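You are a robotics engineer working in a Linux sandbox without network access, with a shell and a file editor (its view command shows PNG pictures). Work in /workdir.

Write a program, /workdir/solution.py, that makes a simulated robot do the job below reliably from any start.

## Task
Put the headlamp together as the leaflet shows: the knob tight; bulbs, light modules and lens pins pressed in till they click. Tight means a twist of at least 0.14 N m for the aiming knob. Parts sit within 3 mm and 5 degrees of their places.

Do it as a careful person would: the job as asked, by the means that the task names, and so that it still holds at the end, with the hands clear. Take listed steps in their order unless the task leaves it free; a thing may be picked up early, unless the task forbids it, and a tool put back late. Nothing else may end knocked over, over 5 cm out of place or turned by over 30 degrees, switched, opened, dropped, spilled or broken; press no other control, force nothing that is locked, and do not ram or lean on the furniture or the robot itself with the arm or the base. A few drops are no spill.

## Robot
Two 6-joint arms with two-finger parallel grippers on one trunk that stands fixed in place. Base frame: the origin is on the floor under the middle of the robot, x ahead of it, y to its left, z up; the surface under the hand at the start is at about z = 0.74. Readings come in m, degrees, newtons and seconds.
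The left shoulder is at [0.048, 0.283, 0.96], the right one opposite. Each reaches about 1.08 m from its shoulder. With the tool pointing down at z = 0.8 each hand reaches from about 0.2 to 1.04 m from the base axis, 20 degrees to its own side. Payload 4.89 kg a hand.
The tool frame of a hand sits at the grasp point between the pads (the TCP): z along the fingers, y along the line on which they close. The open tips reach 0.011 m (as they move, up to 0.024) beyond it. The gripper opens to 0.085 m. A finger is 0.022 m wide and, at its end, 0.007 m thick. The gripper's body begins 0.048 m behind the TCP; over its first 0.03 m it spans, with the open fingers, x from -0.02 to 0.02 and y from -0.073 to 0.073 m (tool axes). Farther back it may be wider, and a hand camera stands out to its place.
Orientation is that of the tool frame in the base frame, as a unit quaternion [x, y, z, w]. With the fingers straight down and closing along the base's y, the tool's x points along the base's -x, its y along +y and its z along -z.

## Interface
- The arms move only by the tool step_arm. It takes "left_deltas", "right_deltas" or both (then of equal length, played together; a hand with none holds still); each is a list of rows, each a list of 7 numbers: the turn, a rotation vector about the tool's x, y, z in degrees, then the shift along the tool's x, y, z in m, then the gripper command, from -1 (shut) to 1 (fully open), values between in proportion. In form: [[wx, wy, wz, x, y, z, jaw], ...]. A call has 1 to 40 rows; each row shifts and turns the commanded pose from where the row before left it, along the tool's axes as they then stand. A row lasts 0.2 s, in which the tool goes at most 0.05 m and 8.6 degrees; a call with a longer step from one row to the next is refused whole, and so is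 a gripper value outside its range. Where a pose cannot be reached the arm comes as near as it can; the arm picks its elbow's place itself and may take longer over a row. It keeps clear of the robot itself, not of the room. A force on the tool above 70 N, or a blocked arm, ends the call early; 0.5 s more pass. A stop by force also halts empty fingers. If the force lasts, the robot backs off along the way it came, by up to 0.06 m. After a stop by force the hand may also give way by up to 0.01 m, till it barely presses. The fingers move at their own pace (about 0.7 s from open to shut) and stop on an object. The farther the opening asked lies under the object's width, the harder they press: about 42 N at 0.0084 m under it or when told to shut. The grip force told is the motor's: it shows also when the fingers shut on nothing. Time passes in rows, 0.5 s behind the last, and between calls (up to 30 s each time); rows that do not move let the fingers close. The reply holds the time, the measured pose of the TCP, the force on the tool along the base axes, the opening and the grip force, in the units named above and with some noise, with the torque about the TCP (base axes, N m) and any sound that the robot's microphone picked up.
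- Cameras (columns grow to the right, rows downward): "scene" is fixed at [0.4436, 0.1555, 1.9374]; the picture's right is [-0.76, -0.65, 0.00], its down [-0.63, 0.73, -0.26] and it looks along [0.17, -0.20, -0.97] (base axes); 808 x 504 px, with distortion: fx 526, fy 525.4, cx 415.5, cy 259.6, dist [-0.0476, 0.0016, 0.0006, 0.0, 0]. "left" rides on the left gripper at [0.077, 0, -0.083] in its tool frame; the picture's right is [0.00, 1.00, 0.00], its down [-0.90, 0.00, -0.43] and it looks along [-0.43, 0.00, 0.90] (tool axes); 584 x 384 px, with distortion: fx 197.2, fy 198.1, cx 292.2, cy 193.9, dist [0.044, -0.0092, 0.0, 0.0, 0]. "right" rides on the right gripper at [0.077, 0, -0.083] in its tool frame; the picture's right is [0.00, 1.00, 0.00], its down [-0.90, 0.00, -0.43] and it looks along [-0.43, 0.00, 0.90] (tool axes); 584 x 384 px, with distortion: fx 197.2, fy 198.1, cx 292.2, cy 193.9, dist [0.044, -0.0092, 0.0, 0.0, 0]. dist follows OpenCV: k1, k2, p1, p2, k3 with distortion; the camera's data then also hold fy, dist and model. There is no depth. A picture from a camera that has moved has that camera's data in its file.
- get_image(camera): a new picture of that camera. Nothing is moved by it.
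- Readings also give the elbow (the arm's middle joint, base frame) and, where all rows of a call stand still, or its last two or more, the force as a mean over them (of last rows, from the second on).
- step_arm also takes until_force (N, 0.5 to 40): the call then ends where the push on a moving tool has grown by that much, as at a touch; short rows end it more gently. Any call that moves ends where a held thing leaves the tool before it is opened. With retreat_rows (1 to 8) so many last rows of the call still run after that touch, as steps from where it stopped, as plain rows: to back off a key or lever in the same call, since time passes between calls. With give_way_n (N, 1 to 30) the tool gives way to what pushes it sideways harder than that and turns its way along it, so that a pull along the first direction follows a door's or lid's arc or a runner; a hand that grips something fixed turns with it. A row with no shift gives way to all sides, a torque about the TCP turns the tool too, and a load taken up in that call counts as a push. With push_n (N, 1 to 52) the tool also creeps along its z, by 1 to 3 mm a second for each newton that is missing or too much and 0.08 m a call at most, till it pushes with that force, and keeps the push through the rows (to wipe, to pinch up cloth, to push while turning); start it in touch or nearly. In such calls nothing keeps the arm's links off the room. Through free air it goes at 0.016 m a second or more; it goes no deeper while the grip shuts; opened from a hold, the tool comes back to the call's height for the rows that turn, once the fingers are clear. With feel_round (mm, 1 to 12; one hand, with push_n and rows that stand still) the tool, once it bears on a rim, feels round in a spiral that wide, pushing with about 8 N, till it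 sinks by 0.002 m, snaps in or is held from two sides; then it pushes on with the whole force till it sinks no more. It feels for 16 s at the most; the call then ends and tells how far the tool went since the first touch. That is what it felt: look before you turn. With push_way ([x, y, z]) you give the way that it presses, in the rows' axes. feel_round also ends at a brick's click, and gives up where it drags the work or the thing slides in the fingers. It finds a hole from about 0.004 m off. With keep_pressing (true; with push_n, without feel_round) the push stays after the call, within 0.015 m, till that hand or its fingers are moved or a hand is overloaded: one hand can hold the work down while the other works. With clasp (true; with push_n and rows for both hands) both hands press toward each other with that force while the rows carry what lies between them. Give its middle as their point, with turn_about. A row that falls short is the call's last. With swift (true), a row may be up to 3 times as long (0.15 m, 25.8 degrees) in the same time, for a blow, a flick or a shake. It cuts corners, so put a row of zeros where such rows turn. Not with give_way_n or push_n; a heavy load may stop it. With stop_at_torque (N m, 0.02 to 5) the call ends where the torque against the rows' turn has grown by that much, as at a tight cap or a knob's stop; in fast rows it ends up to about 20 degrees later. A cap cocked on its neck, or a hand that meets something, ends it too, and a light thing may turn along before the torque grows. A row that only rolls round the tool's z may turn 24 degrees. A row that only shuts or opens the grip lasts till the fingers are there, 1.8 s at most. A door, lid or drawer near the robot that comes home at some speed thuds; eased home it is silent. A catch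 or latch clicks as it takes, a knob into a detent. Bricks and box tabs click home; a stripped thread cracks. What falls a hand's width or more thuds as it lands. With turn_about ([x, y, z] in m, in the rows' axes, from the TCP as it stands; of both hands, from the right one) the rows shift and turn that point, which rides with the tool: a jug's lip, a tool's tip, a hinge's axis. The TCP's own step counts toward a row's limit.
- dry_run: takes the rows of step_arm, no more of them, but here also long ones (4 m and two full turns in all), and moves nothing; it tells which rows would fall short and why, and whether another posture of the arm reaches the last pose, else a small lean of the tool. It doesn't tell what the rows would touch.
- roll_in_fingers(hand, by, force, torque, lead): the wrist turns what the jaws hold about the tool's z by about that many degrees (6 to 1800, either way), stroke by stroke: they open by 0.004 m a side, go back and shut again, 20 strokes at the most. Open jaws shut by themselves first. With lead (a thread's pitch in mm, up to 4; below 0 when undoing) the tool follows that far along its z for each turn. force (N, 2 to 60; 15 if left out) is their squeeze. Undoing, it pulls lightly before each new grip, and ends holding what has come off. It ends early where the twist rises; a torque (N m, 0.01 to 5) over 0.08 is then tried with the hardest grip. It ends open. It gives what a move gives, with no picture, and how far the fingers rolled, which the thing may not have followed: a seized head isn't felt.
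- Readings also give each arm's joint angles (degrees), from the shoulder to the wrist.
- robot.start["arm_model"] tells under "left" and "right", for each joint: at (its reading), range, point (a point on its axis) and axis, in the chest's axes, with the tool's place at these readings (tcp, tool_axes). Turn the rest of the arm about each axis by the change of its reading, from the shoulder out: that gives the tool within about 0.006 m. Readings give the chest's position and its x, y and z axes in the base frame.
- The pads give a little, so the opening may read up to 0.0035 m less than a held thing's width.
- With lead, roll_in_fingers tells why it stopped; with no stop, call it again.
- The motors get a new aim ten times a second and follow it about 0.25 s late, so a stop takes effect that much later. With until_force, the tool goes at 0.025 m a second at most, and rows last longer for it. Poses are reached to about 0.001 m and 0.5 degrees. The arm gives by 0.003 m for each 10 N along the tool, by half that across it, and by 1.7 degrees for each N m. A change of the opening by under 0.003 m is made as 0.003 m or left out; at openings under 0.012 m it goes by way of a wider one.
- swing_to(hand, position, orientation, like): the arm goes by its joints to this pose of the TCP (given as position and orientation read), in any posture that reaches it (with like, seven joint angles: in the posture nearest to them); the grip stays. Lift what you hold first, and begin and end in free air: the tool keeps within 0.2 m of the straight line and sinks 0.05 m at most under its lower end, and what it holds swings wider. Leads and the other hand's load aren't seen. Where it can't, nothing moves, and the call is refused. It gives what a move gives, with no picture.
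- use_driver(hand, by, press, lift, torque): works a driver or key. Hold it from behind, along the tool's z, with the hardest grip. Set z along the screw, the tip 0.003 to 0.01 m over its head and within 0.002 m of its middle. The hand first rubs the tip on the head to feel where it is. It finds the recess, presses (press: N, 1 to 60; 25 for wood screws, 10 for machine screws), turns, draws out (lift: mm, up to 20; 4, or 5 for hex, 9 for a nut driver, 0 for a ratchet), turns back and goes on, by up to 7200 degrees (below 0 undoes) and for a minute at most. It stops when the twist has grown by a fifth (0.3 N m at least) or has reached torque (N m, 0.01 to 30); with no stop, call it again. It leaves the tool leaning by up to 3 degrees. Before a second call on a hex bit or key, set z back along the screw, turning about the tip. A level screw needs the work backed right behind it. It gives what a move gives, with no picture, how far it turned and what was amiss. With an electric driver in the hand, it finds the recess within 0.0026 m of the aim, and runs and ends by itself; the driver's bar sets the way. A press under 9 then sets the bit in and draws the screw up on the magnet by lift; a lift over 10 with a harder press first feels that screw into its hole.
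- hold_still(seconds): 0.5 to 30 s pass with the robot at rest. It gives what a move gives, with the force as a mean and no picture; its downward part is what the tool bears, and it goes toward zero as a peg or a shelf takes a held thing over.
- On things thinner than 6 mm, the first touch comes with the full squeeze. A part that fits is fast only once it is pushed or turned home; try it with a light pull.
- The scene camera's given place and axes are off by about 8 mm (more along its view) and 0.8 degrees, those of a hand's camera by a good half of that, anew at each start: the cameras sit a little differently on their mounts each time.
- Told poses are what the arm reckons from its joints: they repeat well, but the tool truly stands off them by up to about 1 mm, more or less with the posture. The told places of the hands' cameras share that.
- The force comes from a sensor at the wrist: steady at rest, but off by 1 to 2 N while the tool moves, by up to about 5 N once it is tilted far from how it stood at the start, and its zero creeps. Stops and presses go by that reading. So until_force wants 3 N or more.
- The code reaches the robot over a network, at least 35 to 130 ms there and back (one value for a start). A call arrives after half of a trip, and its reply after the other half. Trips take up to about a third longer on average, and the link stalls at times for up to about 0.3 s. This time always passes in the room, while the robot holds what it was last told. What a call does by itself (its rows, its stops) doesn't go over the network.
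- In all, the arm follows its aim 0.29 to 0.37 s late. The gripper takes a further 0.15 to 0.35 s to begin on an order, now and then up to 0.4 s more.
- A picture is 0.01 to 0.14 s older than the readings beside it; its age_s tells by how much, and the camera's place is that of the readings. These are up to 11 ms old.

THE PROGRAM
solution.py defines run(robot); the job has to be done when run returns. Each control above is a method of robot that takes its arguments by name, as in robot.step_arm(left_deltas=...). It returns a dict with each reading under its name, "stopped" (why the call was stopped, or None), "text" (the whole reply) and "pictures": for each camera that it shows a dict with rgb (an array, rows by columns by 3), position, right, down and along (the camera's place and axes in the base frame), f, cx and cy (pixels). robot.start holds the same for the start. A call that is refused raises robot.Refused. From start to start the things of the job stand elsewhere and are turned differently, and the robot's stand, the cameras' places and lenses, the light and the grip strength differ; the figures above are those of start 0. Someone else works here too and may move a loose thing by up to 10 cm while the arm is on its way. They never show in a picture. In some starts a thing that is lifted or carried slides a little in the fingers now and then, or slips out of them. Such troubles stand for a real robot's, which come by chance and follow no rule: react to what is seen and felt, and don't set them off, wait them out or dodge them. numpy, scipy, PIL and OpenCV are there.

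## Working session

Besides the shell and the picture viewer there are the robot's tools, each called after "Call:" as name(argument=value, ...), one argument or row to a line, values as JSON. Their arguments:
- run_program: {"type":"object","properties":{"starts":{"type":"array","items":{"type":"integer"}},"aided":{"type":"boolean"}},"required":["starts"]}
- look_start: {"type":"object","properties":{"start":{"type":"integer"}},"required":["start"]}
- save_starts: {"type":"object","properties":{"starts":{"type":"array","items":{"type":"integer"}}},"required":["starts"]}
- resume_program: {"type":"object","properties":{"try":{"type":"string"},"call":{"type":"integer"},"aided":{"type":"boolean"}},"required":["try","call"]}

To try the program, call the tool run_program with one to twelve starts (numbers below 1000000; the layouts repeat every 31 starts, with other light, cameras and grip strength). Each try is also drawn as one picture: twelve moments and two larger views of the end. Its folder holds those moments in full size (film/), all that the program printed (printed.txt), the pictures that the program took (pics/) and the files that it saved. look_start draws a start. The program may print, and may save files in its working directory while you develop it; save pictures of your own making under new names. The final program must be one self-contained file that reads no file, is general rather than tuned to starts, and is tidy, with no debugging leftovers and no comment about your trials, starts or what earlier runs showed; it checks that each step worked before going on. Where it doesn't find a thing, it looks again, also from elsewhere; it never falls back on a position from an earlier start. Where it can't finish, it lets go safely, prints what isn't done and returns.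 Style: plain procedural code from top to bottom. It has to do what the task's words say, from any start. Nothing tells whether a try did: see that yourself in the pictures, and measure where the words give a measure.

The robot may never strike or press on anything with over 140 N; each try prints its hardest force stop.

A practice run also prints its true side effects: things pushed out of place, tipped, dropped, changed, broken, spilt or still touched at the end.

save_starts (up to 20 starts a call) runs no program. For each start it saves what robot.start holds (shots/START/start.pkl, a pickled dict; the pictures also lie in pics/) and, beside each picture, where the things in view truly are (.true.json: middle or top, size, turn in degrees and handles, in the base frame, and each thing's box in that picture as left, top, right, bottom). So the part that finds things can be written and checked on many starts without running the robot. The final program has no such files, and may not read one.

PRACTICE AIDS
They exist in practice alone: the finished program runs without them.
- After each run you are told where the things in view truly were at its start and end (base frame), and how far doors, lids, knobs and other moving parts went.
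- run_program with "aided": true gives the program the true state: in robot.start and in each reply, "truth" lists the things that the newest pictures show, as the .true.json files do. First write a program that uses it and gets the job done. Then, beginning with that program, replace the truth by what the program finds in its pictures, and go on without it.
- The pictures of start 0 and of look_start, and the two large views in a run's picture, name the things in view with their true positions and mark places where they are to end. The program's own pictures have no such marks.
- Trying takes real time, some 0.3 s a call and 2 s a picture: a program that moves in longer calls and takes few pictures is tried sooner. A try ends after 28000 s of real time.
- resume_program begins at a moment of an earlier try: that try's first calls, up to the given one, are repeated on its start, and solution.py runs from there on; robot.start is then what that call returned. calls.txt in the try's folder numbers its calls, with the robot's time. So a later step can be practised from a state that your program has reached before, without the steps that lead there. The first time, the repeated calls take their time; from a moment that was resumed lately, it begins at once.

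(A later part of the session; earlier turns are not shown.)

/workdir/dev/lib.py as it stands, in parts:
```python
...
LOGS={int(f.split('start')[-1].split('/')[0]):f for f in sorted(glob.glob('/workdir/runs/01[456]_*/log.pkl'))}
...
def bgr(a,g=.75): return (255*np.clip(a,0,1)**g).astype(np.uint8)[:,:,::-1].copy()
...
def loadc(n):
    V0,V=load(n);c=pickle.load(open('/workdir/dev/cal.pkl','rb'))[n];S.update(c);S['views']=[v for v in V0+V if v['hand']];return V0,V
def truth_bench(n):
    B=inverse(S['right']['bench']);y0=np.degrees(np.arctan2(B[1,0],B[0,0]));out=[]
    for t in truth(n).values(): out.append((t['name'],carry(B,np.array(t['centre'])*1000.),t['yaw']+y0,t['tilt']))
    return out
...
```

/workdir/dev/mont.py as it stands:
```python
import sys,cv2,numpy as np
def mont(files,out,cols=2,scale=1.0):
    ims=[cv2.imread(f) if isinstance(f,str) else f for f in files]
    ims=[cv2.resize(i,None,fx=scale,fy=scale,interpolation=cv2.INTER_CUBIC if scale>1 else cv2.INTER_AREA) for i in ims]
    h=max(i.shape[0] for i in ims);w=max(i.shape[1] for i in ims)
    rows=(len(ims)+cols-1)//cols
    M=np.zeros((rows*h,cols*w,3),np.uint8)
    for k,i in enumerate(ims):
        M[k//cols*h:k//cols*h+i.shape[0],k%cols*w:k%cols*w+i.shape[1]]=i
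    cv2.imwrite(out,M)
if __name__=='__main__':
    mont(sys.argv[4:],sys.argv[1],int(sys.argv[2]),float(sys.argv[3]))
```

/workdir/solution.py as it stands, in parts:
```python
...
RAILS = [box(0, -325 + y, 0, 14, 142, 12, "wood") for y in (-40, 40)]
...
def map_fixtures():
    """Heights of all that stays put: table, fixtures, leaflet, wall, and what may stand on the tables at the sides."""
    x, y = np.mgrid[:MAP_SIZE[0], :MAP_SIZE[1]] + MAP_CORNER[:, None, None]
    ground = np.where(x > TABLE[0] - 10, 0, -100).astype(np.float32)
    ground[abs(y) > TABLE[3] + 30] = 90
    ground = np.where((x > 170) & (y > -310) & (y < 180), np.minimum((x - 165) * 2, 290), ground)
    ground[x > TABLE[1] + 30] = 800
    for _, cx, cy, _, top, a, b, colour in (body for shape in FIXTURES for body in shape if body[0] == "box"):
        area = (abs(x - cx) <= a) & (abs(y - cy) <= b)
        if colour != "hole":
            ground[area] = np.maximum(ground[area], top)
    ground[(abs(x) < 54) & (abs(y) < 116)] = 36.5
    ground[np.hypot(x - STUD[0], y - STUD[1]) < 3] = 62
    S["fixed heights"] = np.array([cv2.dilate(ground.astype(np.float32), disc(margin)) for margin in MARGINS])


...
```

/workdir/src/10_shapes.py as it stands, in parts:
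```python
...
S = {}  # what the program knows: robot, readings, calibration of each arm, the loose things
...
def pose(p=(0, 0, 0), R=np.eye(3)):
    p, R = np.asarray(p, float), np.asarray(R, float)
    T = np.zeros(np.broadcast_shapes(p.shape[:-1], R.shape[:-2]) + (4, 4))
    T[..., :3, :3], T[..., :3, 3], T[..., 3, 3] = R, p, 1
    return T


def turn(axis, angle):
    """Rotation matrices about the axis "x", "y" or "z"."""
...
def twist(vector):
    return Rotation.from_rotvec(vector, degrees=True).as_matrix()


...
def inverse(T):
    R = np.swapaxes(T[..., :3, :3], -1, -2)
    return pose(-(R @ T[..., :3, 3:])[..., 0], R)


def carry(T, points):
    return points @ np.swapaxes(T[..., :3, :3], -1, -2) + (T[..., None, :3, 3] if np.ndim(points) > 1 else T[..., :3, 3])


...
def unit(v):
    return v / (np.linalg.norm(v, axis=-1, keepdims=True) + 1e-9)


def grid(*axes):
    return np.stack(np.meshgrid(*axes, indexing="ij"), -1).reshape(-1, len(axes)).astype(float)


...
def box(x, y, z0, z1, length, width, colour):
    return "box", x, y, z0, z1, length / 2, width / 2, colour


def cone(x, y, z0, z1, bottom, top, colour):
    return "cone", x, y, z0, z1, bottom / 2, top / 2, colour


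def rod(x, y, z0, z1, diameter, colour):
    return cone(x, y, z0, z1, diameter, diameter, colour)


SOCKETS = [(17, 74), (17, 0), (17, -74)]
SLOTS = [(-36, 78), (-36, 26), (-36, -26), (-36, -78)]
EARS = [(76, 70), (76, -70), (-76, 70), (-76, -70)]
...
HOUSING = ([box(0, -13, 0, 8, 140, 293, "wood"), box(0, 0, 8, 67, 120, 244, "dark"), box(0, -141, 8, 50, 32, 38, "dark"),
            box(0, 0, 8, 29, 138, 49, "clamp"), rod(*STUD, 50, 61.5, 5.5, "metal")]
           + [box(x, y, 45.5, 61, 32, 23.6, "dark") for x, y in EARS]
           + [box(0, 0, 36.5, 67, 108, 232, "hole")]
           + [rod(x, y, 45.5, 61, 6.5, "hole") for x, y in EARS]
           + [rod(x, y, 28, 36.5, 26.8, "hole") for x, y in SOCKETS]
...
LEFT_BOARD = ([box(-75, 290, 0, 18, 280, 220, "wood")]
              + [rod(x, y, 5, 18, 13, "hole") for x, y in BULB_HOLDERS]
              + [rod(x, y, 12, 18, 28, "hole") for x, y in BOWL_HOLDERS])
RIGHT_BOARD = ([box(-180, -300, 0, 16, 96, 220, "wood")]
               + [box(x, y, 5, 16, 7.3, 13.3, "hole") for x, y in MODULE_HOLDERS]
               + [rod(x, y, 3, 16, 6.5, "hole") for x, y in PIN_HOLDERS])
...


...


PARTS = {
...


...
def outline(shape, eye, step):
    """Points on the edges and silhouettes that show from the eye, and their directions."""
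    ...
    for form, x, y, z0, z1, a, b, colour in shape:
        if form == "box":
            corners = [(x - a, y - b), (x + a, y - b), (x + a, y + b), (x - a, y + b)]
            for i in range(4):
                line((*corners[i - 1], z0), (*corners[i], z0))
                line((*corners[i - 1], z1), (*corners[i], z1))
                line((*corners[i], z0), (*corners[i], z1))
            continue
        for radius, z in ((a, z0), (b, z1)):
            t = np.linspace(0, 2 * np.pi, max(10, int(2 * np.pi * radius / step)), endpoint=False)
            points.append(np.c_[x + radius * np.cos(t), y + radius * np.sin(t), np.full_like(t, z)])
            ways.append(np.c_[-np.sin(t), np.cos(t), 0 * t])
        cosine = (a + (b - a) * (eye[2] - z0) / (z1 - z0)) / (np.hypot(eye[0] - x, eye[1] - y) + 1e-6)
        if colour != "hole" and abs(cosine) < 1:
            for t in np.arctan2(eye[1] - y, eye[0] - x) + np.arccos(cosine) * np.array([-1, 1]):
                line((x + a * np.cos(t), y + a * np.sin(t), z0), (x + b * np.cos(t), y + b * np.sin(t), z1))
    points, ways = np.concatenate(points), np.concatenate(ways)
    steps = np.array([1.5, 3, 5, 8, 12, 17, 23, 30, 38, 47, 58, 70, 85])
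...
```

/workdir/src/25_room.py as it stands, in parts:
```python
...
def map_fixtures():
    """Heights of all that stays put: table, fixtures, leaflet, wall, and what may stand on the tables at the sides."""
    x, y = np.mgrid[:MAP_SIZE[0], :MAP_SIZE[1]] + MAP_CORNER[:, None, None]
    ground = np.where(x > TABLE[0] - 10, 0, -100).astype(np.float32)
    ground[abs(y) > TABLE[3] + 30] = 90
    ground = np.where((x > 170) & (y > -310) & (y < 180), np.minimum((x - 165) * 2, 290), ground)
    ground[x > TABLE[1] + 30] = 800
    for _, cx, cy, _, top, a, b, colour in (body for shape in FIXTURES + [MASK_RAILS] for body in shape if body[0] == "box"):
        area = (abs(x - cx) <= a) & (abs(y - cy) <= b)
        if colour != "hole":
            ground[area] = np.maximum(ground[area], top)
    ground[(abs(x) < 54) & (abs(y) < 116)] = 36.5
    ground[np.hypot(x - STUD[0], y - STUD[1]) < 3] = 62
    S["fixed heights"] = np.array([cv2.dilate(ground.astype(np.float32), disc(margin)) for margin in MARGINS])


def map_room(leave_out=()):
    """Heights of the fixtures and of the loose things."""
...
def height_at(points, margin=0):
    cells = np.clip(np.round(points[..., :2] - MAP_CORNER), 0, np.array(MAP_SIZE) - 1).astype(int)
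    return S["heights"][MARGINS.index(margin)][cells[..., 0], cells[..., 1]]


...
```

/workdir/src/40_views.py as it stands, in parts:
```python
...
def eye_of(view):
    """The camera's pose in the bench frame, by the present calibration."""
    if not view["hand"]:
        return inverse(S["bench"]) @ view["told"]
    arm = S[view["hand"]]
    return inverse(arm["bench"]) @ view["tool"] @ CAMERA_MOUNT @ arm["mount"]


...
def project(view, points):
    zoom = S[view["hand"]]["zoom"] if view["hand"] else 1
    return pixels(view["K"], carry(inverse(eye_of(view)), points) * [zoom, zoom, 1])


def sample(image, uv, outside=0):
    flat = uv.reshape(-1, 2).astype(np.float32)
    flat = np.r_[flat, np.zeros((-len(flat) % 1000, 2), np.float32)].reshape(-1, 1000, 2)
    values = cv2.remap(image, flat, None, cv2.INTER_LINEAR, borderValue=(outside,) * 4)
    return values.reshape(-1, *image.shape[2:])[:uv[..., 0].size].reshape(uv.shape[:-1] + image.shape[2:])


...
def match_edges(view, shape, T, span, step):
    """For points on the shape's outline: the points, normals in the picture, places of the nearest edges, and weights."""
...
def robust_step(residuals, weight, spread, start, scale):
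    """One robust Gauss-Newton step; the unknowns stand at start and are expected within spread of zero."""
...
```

View /workdir/view/a.png

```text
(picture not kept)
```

```bash
cd /workdir
python3 - <<'P'
s=open('src/10_shapes.py').read()
s=s.replace('''RAILS = [box(0, -325 + y, 0, 14, 142, 12, "wood") for y in (-40, 40)]
FIXTURES = [HOUSING, LEFT_BOARD, RIGHT_BOARD, RAILS]
''','''LENS_RAILS = [box(0, -325 + y, 0, 14, 142, 12, "wood") for y in (-40, 40)]
MASK_RAILS = [box(-175, y, 0, 14, 104, 12, "wood") for y in (-37, 37)] + [box(-177, 0, 0, 6, 16, 74, "wood")]
FIXTURES = [HOUSING, LEFT_BOARD, RIGHT_BOARD, LENS_RAILS]


def bulb(colour):
    return [rod(0, 0, -20, -8, 12, "metal"), rod(0, 0, -8, -2, 18, "dark"), rod(0, 0, -2, 16, 13.3, colour),
            cone(0, 0, 16, 20, 13.3, 6, colour)]


PARTS = {
    "mask": ([box(0, 0, -2.5, 2.5, 118, 242, "dark")] + [rod(x, y, -5, 2.5, 59.4, "hole") for x, y in SOCKETS]
             + [box(x, y, -5, 2.5, 15.4, 27.4, "hole") for x, y in SLOTS]),
    "clear lens": [box(0, 0, -16.5, 16.5, 128, 252, "clear")] + [box(x, y, -16.5, -10.5, 24, 24, "dark") for x, y in EARS],
    "amber cover": [rod(0, 0, -7.5, -1.5, 51, "amber"), rod(0, 0, -1.5, 7.5, 58, "amber")],
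    "projector lens": [rod(0, 0, -13, -7, 51, "dark"), rod(0, 0, -7, 3, 58, "dark"), cone(0, 0, 3, 9, 46, 38, "blue"),
                       cone(0, 0, 9, 13, 38, 14, "blue")],
    "bowl": [rod(0, 0, -18, -10, 26, "metal"), cone(0, 0, -10, 9, 26, 58, "metal"), rod(0, 0, 9, 18, 58, "metal"),
             rod(0, 0, -20, -10, 20, "hole"), cone(0, 0, -10, 9, 20, 52.7, "hole"), rod(0, 0, 9, 18, 52.7, "hole")],
    "light module": [box(0, 0, -24, -14, 6, 12, "gold"), box(0, 0, -14, 12, 14, 26, "green"), box(0, 0, 12, 24, 14, 26, "white")],
    "lens pin": [rod(0, 0, -15.5, 5.5, 6, "red"), rod(0, 0, 5.5, 15.5, 16, "red")],
    "amber bulb": bulb("amber"),
    "white bulb": bulb("glass"),
    "knob": [rod(0, 0, -10, -4, 16, "white"), rod(0, 0, -4, 10, 26, "white"), rod(0, 0, -10, 10, 6.3, "hole")]}
''')
open('src/10_shapes.py','w').write(s)
s=open('src/25_room.py').read()
s=s.replace("for shape in FIXTURES for body in shape if","for shape in FIXTURES + [MASK_RAILS] for body in shape if")
open('src/25_room.py','w').write(s)
P
cat > src/42_fit.py <<'P'
def in_sight(view, points):
    """Which points the camera sees past its own hand and past what is in the height map."""
    eye = eye_of(view)
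    seen = (sample(view["free"], project(view, points)) > 0) & (carry(inverse(eye), points)[..., 2] > 30)
    ray = eye[:3, 3] - points
    ray = ray / np.maximum(ray[..., 2:], 0.3 * np.linalg.norm(ray, axis=-1, keepdims=True))
    for rise in (2, 6, 11, 17, 24, 32, 42, 53, 65):
        above = points + rise * ray
        seen &= above[..., 2] > height_at(above)
    return seen


def fit_part(kind, T, views, spread, spans):
    """Fits a part's pose to the edges in the views. It is expected within spread (three turns, three shifts) of T."""
    shape = PARTS[kind]
    step = 6 if kind in ("mask", "clear lens") else 2.5
    x = np.zeros(6)

    def moved(x):
        return pose(T[:3, 3] + x[3:], twist(x[:3]) @ T[:3, :3])

    def residuals(dx):
        return np.concatenate([(project(view, carry(moved(x + dx), m[0])) * m[1]).sum(1) - m[2] for view, m in matches])

    for span in spans:
        matches = [(view, match_edges(view, shape, moved(x), span, step)) for view in views]
        weight = np.concatenate([m[3] * in_sight(view, carry(moved(x), m[0])) for view, m in matches])
        if weight.sum() > 3:
            x = x + robust_step(residuals, weight, np.array(spread, float), x, max(span / 4, 0.4))[0]
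    return moved(x)


P
cat >> dev/lib.py <<'P'
def crop(v,p,half=30,size=200,shape=None,T=None,g=1.0):
    p=np.array(p,float);E=eye_of(v);z=unit(p-E[:3,3]);x=unit(np.cross(E[:3,1],z));y=np.cross(z,x);d=np.linalg.norm(E[:3,3]-p)
    gg=np.linspace(-half,half,size);P=p+gg[None,:,None]*x+gg[:,None,None]*y
    im=bgr(cv2.remap(v['rgb'],project(v,P).astype(np.float32),None,cv2.INTER_LANCZOS4),g)
    if shape is not None:
        Q=carry(T,outline(shape,carry(inverse(T),E[:3,3]),half/14)[0])-E[:3,3];Q=Q*d/(Q@z)[:,None]
        for a,b in zip(Q@x,Q@y): cv2.circle(im,(int(round((a+half)/2/half*(size-1))),int(round((b+half)/2/half*(size-1)))),0,(255,0,255),-1)
    return im
def near_views(p,k,V=None):
    p=np.array(p,float);vs=[v for v in (V or S['views']) if in_sight(v,p[None]+[0,0,8])[0]]
    return sorted(vs,key=lambda v:np.linalg.norm(eye_of(v)[:3,3]-p))[:k]
def prep():
    map_fixtures();map_room()
P
python3 - <<'P'
exec(open('/workdir/dev/lib.py').read())
loadc(28)
for t in sorted(truth_bench(28),key=lambda t:t[0]): print(t)
P
cat > dev/c5.py <<'P'
exec(open('/workdir/dev/lib.py').read())
ims=[]
for kind,name in(('projector lens','projector lens'),('amber cover','amber cover'),('bowl','reflector bowl')):
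  for n in (0,10,16,30):
    V0,V=loadc(n);prep()
    t=[t for t in truth_bench(n) if t[0]==name and t[3]<3]
    if not t: continue
    T=pose(t[0][1]);vs=near_views(t[0][1],8);vs=vs[:2]+vs[-3:-1]
    F=fit_part(kind,T,vs,[1,1,1,3,3,3],(3,2,1.5));print(kind,n,F[:3,3]-T[:3,3])
    for v in vs: ims.append(crop(v,T[:3,3],40,230,PARTS[kind],T,.8))
mont(ims,'/workdir/view/a.png',8,1)
P
python3 dev/c5.py
```

```text
('amber bulb', array([-248.23,  221.7 ,    8.43]), np.float64(-165.0261646307764), 96)
('amber cover', array([-193.35,  -32.32,   27.43]), np.float64(163.9738353692236), 0)
('headlamp mask', array([-172.33,    4.67,   16.43]), np.float64(-88.02616463077642), 0)
('lens pin', array([-112.51, -372.36,    8.43]), np.float64(22.973835369223586), 90)
('lens pin', array([-260.44, -232.29,    8.43]), np.float64(-161.0261646307764), 90)
('polished headlamp lens', array([  10.53, -304.42,   30.43]), np.float64(89.97383536922358), 0)
('projector lens', array([-182.28,  114.67,   32.43]), np.float64(13.973835369223584), 0)
('reflector bowl', array([-168.14,  426.67,   18.43]), np.float64(146.9738353692236), 0)
('reflector bowl', array([ 34.87, 440.57,  20.43]), np.float64(38.973835369223586), 57)
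('reflector bowl', array([-49.26, 158.61,  19.43]), np.float64(-155.0261646307764), 6)
('running light module', array([-259.51, -372.29,    7.43]), np.float64(13.973835369223584), 90)
('running light module', array([-113.48, -307.36,    7.43]), np.float64(-163.0261646307764), 90)
('running light module', array([-132.58, -542.35,    7.43]), np.float64(36.973835369223586), 90)
('running light module', array([-243.4 , -147.3 ,    7.43]), np.float64(103.97383536922358), 90)
('white bulb', array([197.8 , 292.5 ,   8.43]), np.float64(124.97383536922358), 96)
('white bulb', array([ 21.74, 159.58,   8.43]), np.float64(-28.026164630776414), 96)
projector lens 0 [-0.3  -0.07 -1.76]
projector lens 10 [-0.43 -0.24 -1.92]
projector lens 30 [ 0.65 -0.32 -1.36]
amber cover 0 [ 0.05 -0.07 -1.29]
amber cover 10 [-0.41  0.05 -0.74]
amber cover 16 [-0.13 -0.92 -0.36]
bowl 0 [-0.13 -0.28 -0.36]
bowl 10 [-0.3   0.16 -1.08]
bowl 16 [-0.17 -0.35 -1.25]
bowl 30 [ 0.2  -0.08 -0.54]
```

View /workdir/view/a.png

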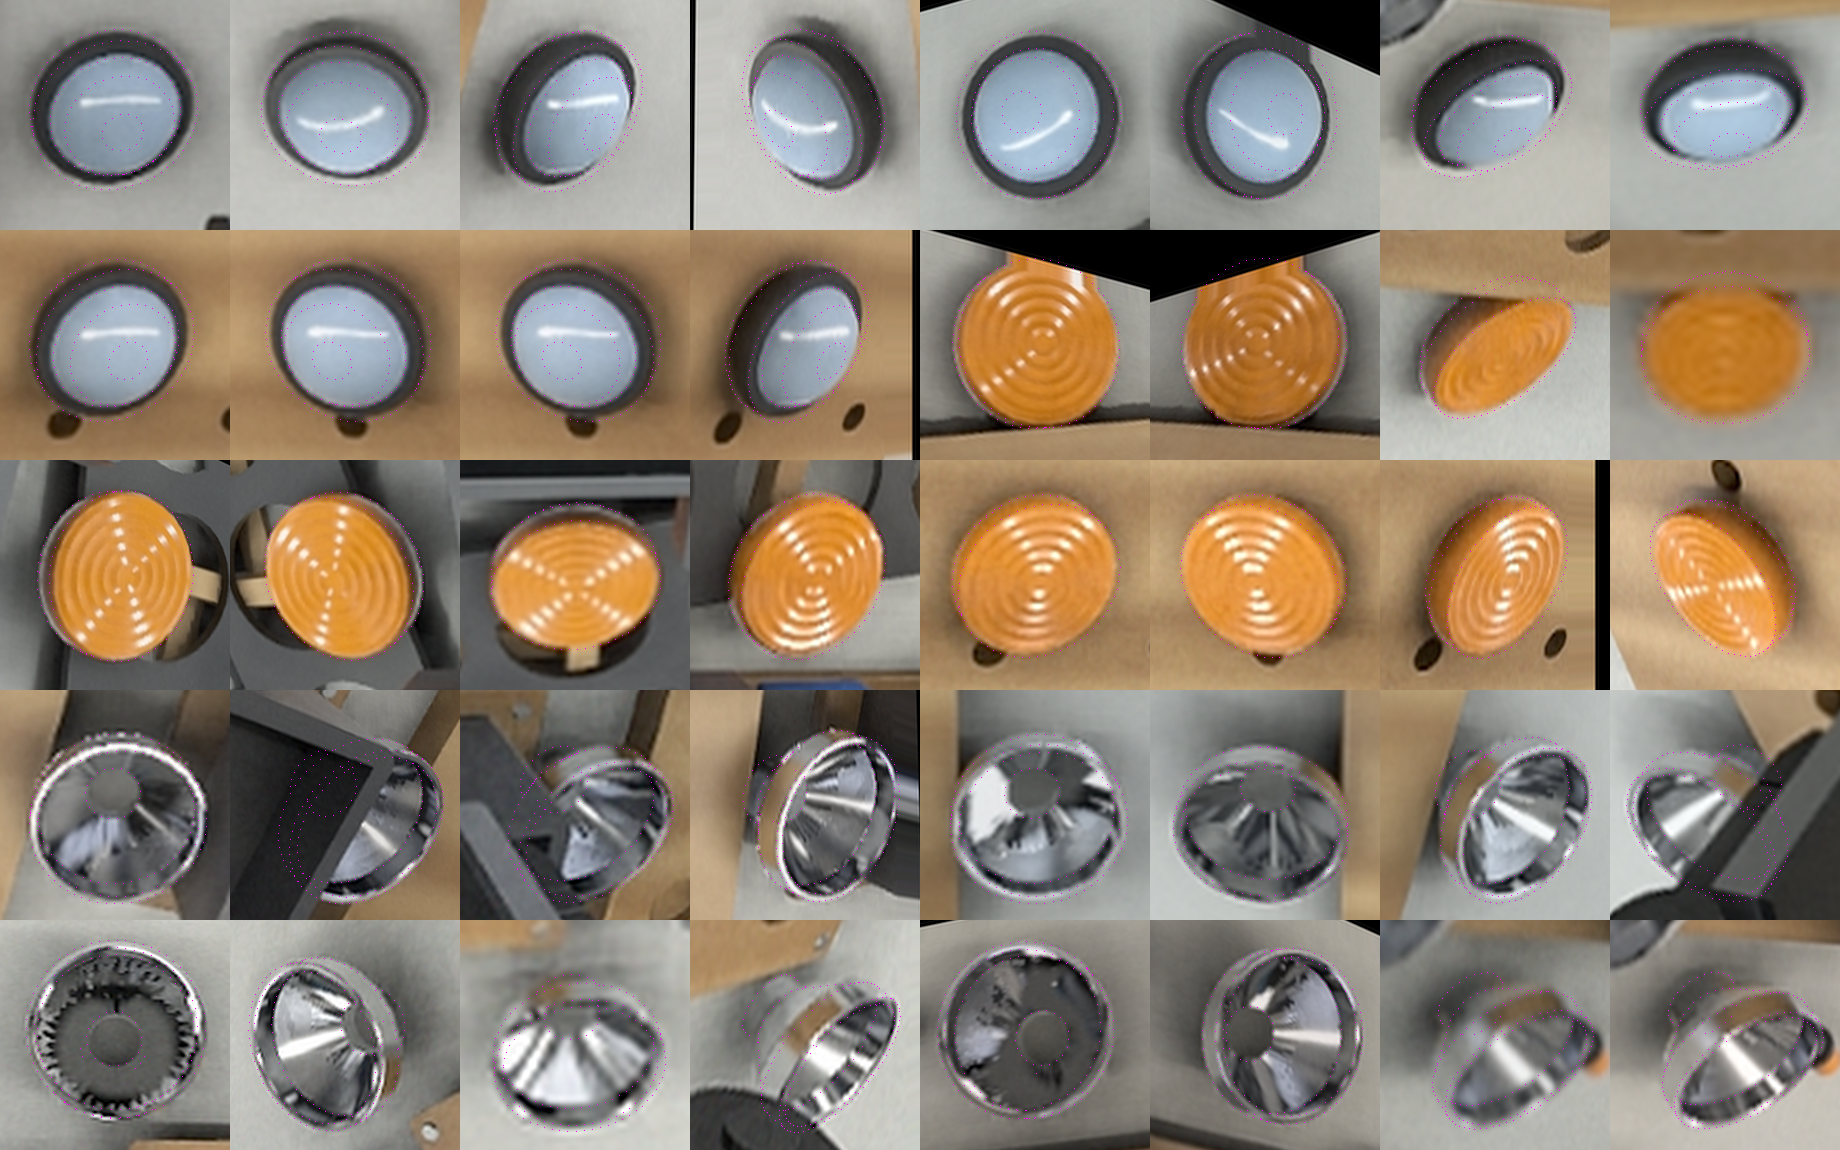

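```bash
cd /workdir && python3 - <<'P'
s=open('src/10_shapes.py').read()
s=s.replace('''[rod(0, 0, -13, -7, 51, "dark"), rod(0, 0, -7, 3, 58, "dark"), cone(0, 0, 3, 9, 46, 38, "blue"),
                       cone(0, 0, 9, 13, 38, 14, "blue")],''','''[rod(0, 0, -13, -7, 51, "dark"), rod(0, 0, -7, 0, 58, "dark"), cone(0, 0, 0, 13, 47, 26, "blue")],''')
s=s.replace('''        for radius, z in ((a, z0), (b, z1)):
''','''        for radius, z in ((a, z0), (b, z1))[:1 + (b >= a)]:
''')
open('src/10_shapes.py','w').write(s)
P
cat > dev/c6.py <<'P'
exec(open('/workdir/dev/lib.py').read())
import collections
C=collections.defaultdict(list)
def add(name,p,vs):
    for v in vs: C[name].append(sample(v['smooth'],project(v,p[None]))[0]/v['white'])
for n in sorted(LOGS):
    V0,V=loadc(n);prep()
    for v in S['views']:
        g=grid(np.arange(-260,400,15),np.arange(-590,590,15),[0]);g=g[height_at(g,14)==0];g=g[in_sight(v,g)]
        v['white']=np.median(sample(v['smooth'],project(v,g)),0)
    for p,name in (((-120,290,18),'wood'),((-180,330,18),'wood'),((-190,-395,16),'wood'),((-10,37,37),'housing'),((0,300,18),'wood'),((300,400,0),'table'),((-100,520,0),'table'),((120,-100,0),'table')):
        p=np.array(p,float);add(name,p,near_views(p,4))
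    for name,p,yaw,tilt in truth_bench(n):
        vs=near_views(p,3)
        if name=='amber cover': add('amber',p+[8,8,7],vs)
        if name=='projector lens': add('blue',p+[5,5,11],vs)
        if 'mask' in name: add('mask',p+[-15,-105,2],vs)
        if 'polished' in name: add('clear',p,vs)
        if 'bulb' in name or 'module' in name or 'pin' in name:
            if tilt<60: continue
            kind={'running light module':'light module'}.get(name,name)
            best=None
            if 'module' in name:
                a=turn('z',yaw-90)@[1,0,0];add('green',p+[0,0,6],vs);add('mwhite',p+18*a+[0,0,6],vs);add('gold',p-20*a+[0,0,2],vs)
            elif 'pin' in name: add('red',p+[0,0,0],vs[:1])
            else: add('glass' if 'white' in name else 'aglass',p+[0,0,3],vs[:1])
import matplotlib; matplotlib.use('Agg'); import matplotlib.pyplot as plt
f,ax=plt.subplots(1,2,figsize=(18,9))
for k,c in C.items():
    c=np.array(c);m=c.mean(1);r,g,b=(c/m[:,None]).T
    ax[0].plot(r-b,g-(r+b)/2,'.' if len(ax[0].lines)<10 else 'x',label=k);ax[1].semilogy(r-b,m,'.' if len(ax[1].lines)<10 else 'x')
    print(k,len(c),np.percentile(np.c_[r-b,g-(r+b)/2,m],[5,50,95],axis=0).T.round(2).tolist())
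ax[0].legend();ax[0].grid();plt.tight_layout();plt.savefig('/workdir/view/a.png',dpi=80)
P
python3 dev/c6.py 2>&1 | tail -20
```

```text
Traceback (most recent call last):
  File "/workdir/dev/c6.py", line 27, in <module>
    import matplotlib; matplotlib.use('Agg'); import matplotlib.pyplot as plt
    ^^^^^^^^^^^^^^^^^
ModuleNotFoundError: No module named 'matplotlib'
```

```bash
cd /workdir && python3 - <<'P'
s=open('dev/c6.py').read()
s=s[:s.index('import matplotlib')]+'''for k,c in C.items():
    c=np.array(c);m=c.mean(1);r,g,b=(c/m[:,None]).T
    print(k,len(c),np.percentile(np.c_[r-b,g-(r+b)/2,m],[3,15,50,85,97],axis=0).T.round(2).tolist())
'''
open('dev/c6.py','w').write(s)
P
python3 dev/c6.py 2>&1 | tail -20
```

```text
/workdir/dev/c6.py:28: RuntimeWarning: invalid value encountered in divide
  c=np.array(c);m=c.mean(1);r,g,b=(c/m[:,None]).T
wood 191 [[0.34, 0.43, 0.53, 0.6, 0.65], [-0.02, 0.0, 0.01, 0.02, 0.04], [0.5, 0.67, 0.81, 0.9, 0.97]]
housing 48 [[-0.17, -0.09, -0.06, -0.03, 0.0], [-0.06, -0.03, -0.02, -0.01, 0.0], [0.36, 0.42, 0.54, 0.68, 0.74]]
table 136 [[-0.18, -0.03, -0.01, 0.01, 0.03], [-0.02, -0.0, 0.0, 0.01, 0.02], [0.22, 0.93, 1.01, 1.11, 1.19]]
blue 36 [[-0.33, -0.32, -0.3, -0.23, -0.18], [-0.04, -0.02, -0.01, -0.01, 0.0], [0.86, 0.93, 1.04, 1.3, 1.67]]
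amber 36 [[0.58, 0.88, 1.32, 1.43, 1.49], [-0.09, -0.05, -0.02, 0.0, 0.03], [0.62, 0.7, 0.83, 1.08, 1.33]]
mask 36 [[nan, nan, nan, nan, nan], [nan, nan, nan, nan, nan], [0.0, 0.0, 0.46, 0.57, 0.63]]
clear 36 [[-0.1, -0.08, -0.06, 0.03, 0.1], [-0.01, 0.0, 0.0, 0.01, 0.02], [0.65, 0.8, 0.87, 0.94, 0.97]]
glass 23 [[-0.11, -0.08, -0.07, -0.05, -0.01], [-0.03, -0.02, -0.01, -0.01, -0.0], [0.46, 0.71, 1.04, 1.16, 1.2]]
aglass 12 [[-0.02, 0.27, 0.72, 1.09, 1.18], [-0.09, -0.07, -0.06, -0.02, -0.02], [0.29, 0.36, 0.67, 0.78, 0.87]]
green 141 [[-0.41, -0.38, -0.31, -0.2, -0.15], [0.25, 0.31, 0.46, 0.55, 0.58], [0.44, 0.51, 0.64, 0.75, 0.93]]
mwhite 141 [[-0.07, -0.03, -0.0, 0.02, 0.04], [-0.03, -0.02, -0.0, 0.01, 0.01], [0.95, 1.2, 1.4, 1.49, 1.64]]
gold 141 [[nan, nan, nan, nan, nan], [nan, nan, nan, nan, nan], [0.16, 0.47, 0.75, 1.31, 1.53]]
red 23 [[0.9, 0.93, 0.99, 1.08, 1.22], [-0.66, -0.58, -0.55, -0.5, -0.48], [0.44, 0.49, 0.54, 0.6, 0.72]]
```

```bash
cd /workdir && python3 - <<'P'
s=open('src/42_fit.py').read()
s='''# ---------------------------------------------------------------- finding the parts

# Ranges of warmth, greenness and brightness, with the table as white.
COLOURS = {"dark": ((-0.2, 0.12), (-0.07, 0.07), (0.01, 0.62)), "white": ((-0.1, 0.1), (-0.05, 0.05), (1.12, 4)),
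           "glass": ((-0.18, 0.05), (-0.05, 0.05), (0.75, 2)), "metal": ((-0.25, 0.2), (-0.06, 0.06), (0.2, 4)),
           "clear": ((-0.2, 0.3), (-0.05, 0.05), (0.55, 2)), "amber": ((0.9, 3), (-0.15, 0.1), (0.2, 2)),
           "blue": ((-0.5, -0.2), (-0.06, 0.06), (0.65, 2)), "green": ((-1, 0), (0.22, 2), (0.1, 1.3)),
           "red": ((0.6, 3), (-2, -0.33), (0.1, 1.2)), "gold": ((0.2, 1.6), (0.03, 0.5), (0.3, 2))}


def add_features(view):
    """Adds each pixel's tint, relative to the table, and the direction of its edge as a doubled angle."""
    table = grid(np.arange(-260, 400, 15), np.arange(-590, 590, 15), [0])
    table = table[(height_at(table, 14) == 0) & in_sight(view, table)]
    shown = sample(view["smooth"], project(view, table)) if len(table) > 30 else view["smooth"][view["free"] > 0]
    rgb = view["smooth"] / np.median(shown, axis=0).astype(np.float32)
    light = rgb.mean(2)
    view["tint"] = np.dstack([(rgb[..., 0] - rgb[..., 2]) / light, 1.5 * (rgb[..., 1] / light - 1), np.log(light)])
    gx, gy = (cv2.Sobel(np.sqrt(rgb), -1, *way, scale=1 / 8) for way in ((1, 0), (0, 1)))
    energy = (gx * gx + gy * gy).sum(2)
    floor = 0.016 ** 2 + 4 * np.median(energy[view["free"] > 0])
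    view["edges"] = np.dstack([(gx * gx - gy * gy).sum(2), 2 * (gx * gy).sum(2)]) / (energy + floor)[..., None]


def likeness(tint, colour):
    low, high = np.array(COLOURS[colour]).T
    low[2], high[2] = np.log([low[2], high[2]])
    return np.exp(-((np.maximum(np.maximum(low - tint, tint - high), 0) / [0.09, 0.07, 0.15]) ** 2).sum(-1))


'''+s
open('src/42_fit.py','w').write(s)
P
cat > dev/c7.py <<'P'
exec(open('/workdir/dev/lib.py').read())
ims=[]
for n in map(int,sys.argv[1:]):
    V0,V=loadc(n);prep();t=time.time()
    xs,ys=np.arange(400,-290,-2.),np.arange(610,-610,-2.);g=grid(xs,ys,[0]);g[:,2]=np.maximum(height_at(g),0)+10
    num=np.zeros((len(g),4));den=np.zeros(len(g))+1e-9
    for v in S['views']:
        add_features(v)
        ray=eye_of(v)[:3,3]-g;d=np.linalg.norm(ray,axis=1);w=(250/d)**4*(ray[:,2]/d)**2
        i=np.where(w>0.01)[0];w=w[i]*in_sight(v,g[i]);uv=project(v,g[i])
        e=cv2.GaussianBlur(np.linalg.norm(v['edges'],axis=2),(0,0),1.5)
        num[i]+=w[:,None]*sample(np.dstack([e,v['tint']]).astype(np.float32),uv);den[i]+=w
    m=(num/den[:,None]).reshape(len(xs),len(ys),4);print(time.time()-t)
    ims.append(bgr(np.dstack([m[...,0]]*3),1))
    L=np.exp(m[...,3])*.65;ims.append(bgr(np.dstack([L*(1+m[...,1]/2-m[...,2]/3),L*(1+m[...,2]/1.5),L*(1-m[...,1]/2-m[...,2]/3)]),1))
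mont(ims,'/workdir/view/a.png',2,1.5)
P
python3 dev/c7.py 12 28 9
```

```text
1.281074047088623
1.2371478080749512
0.9872257709503174
```

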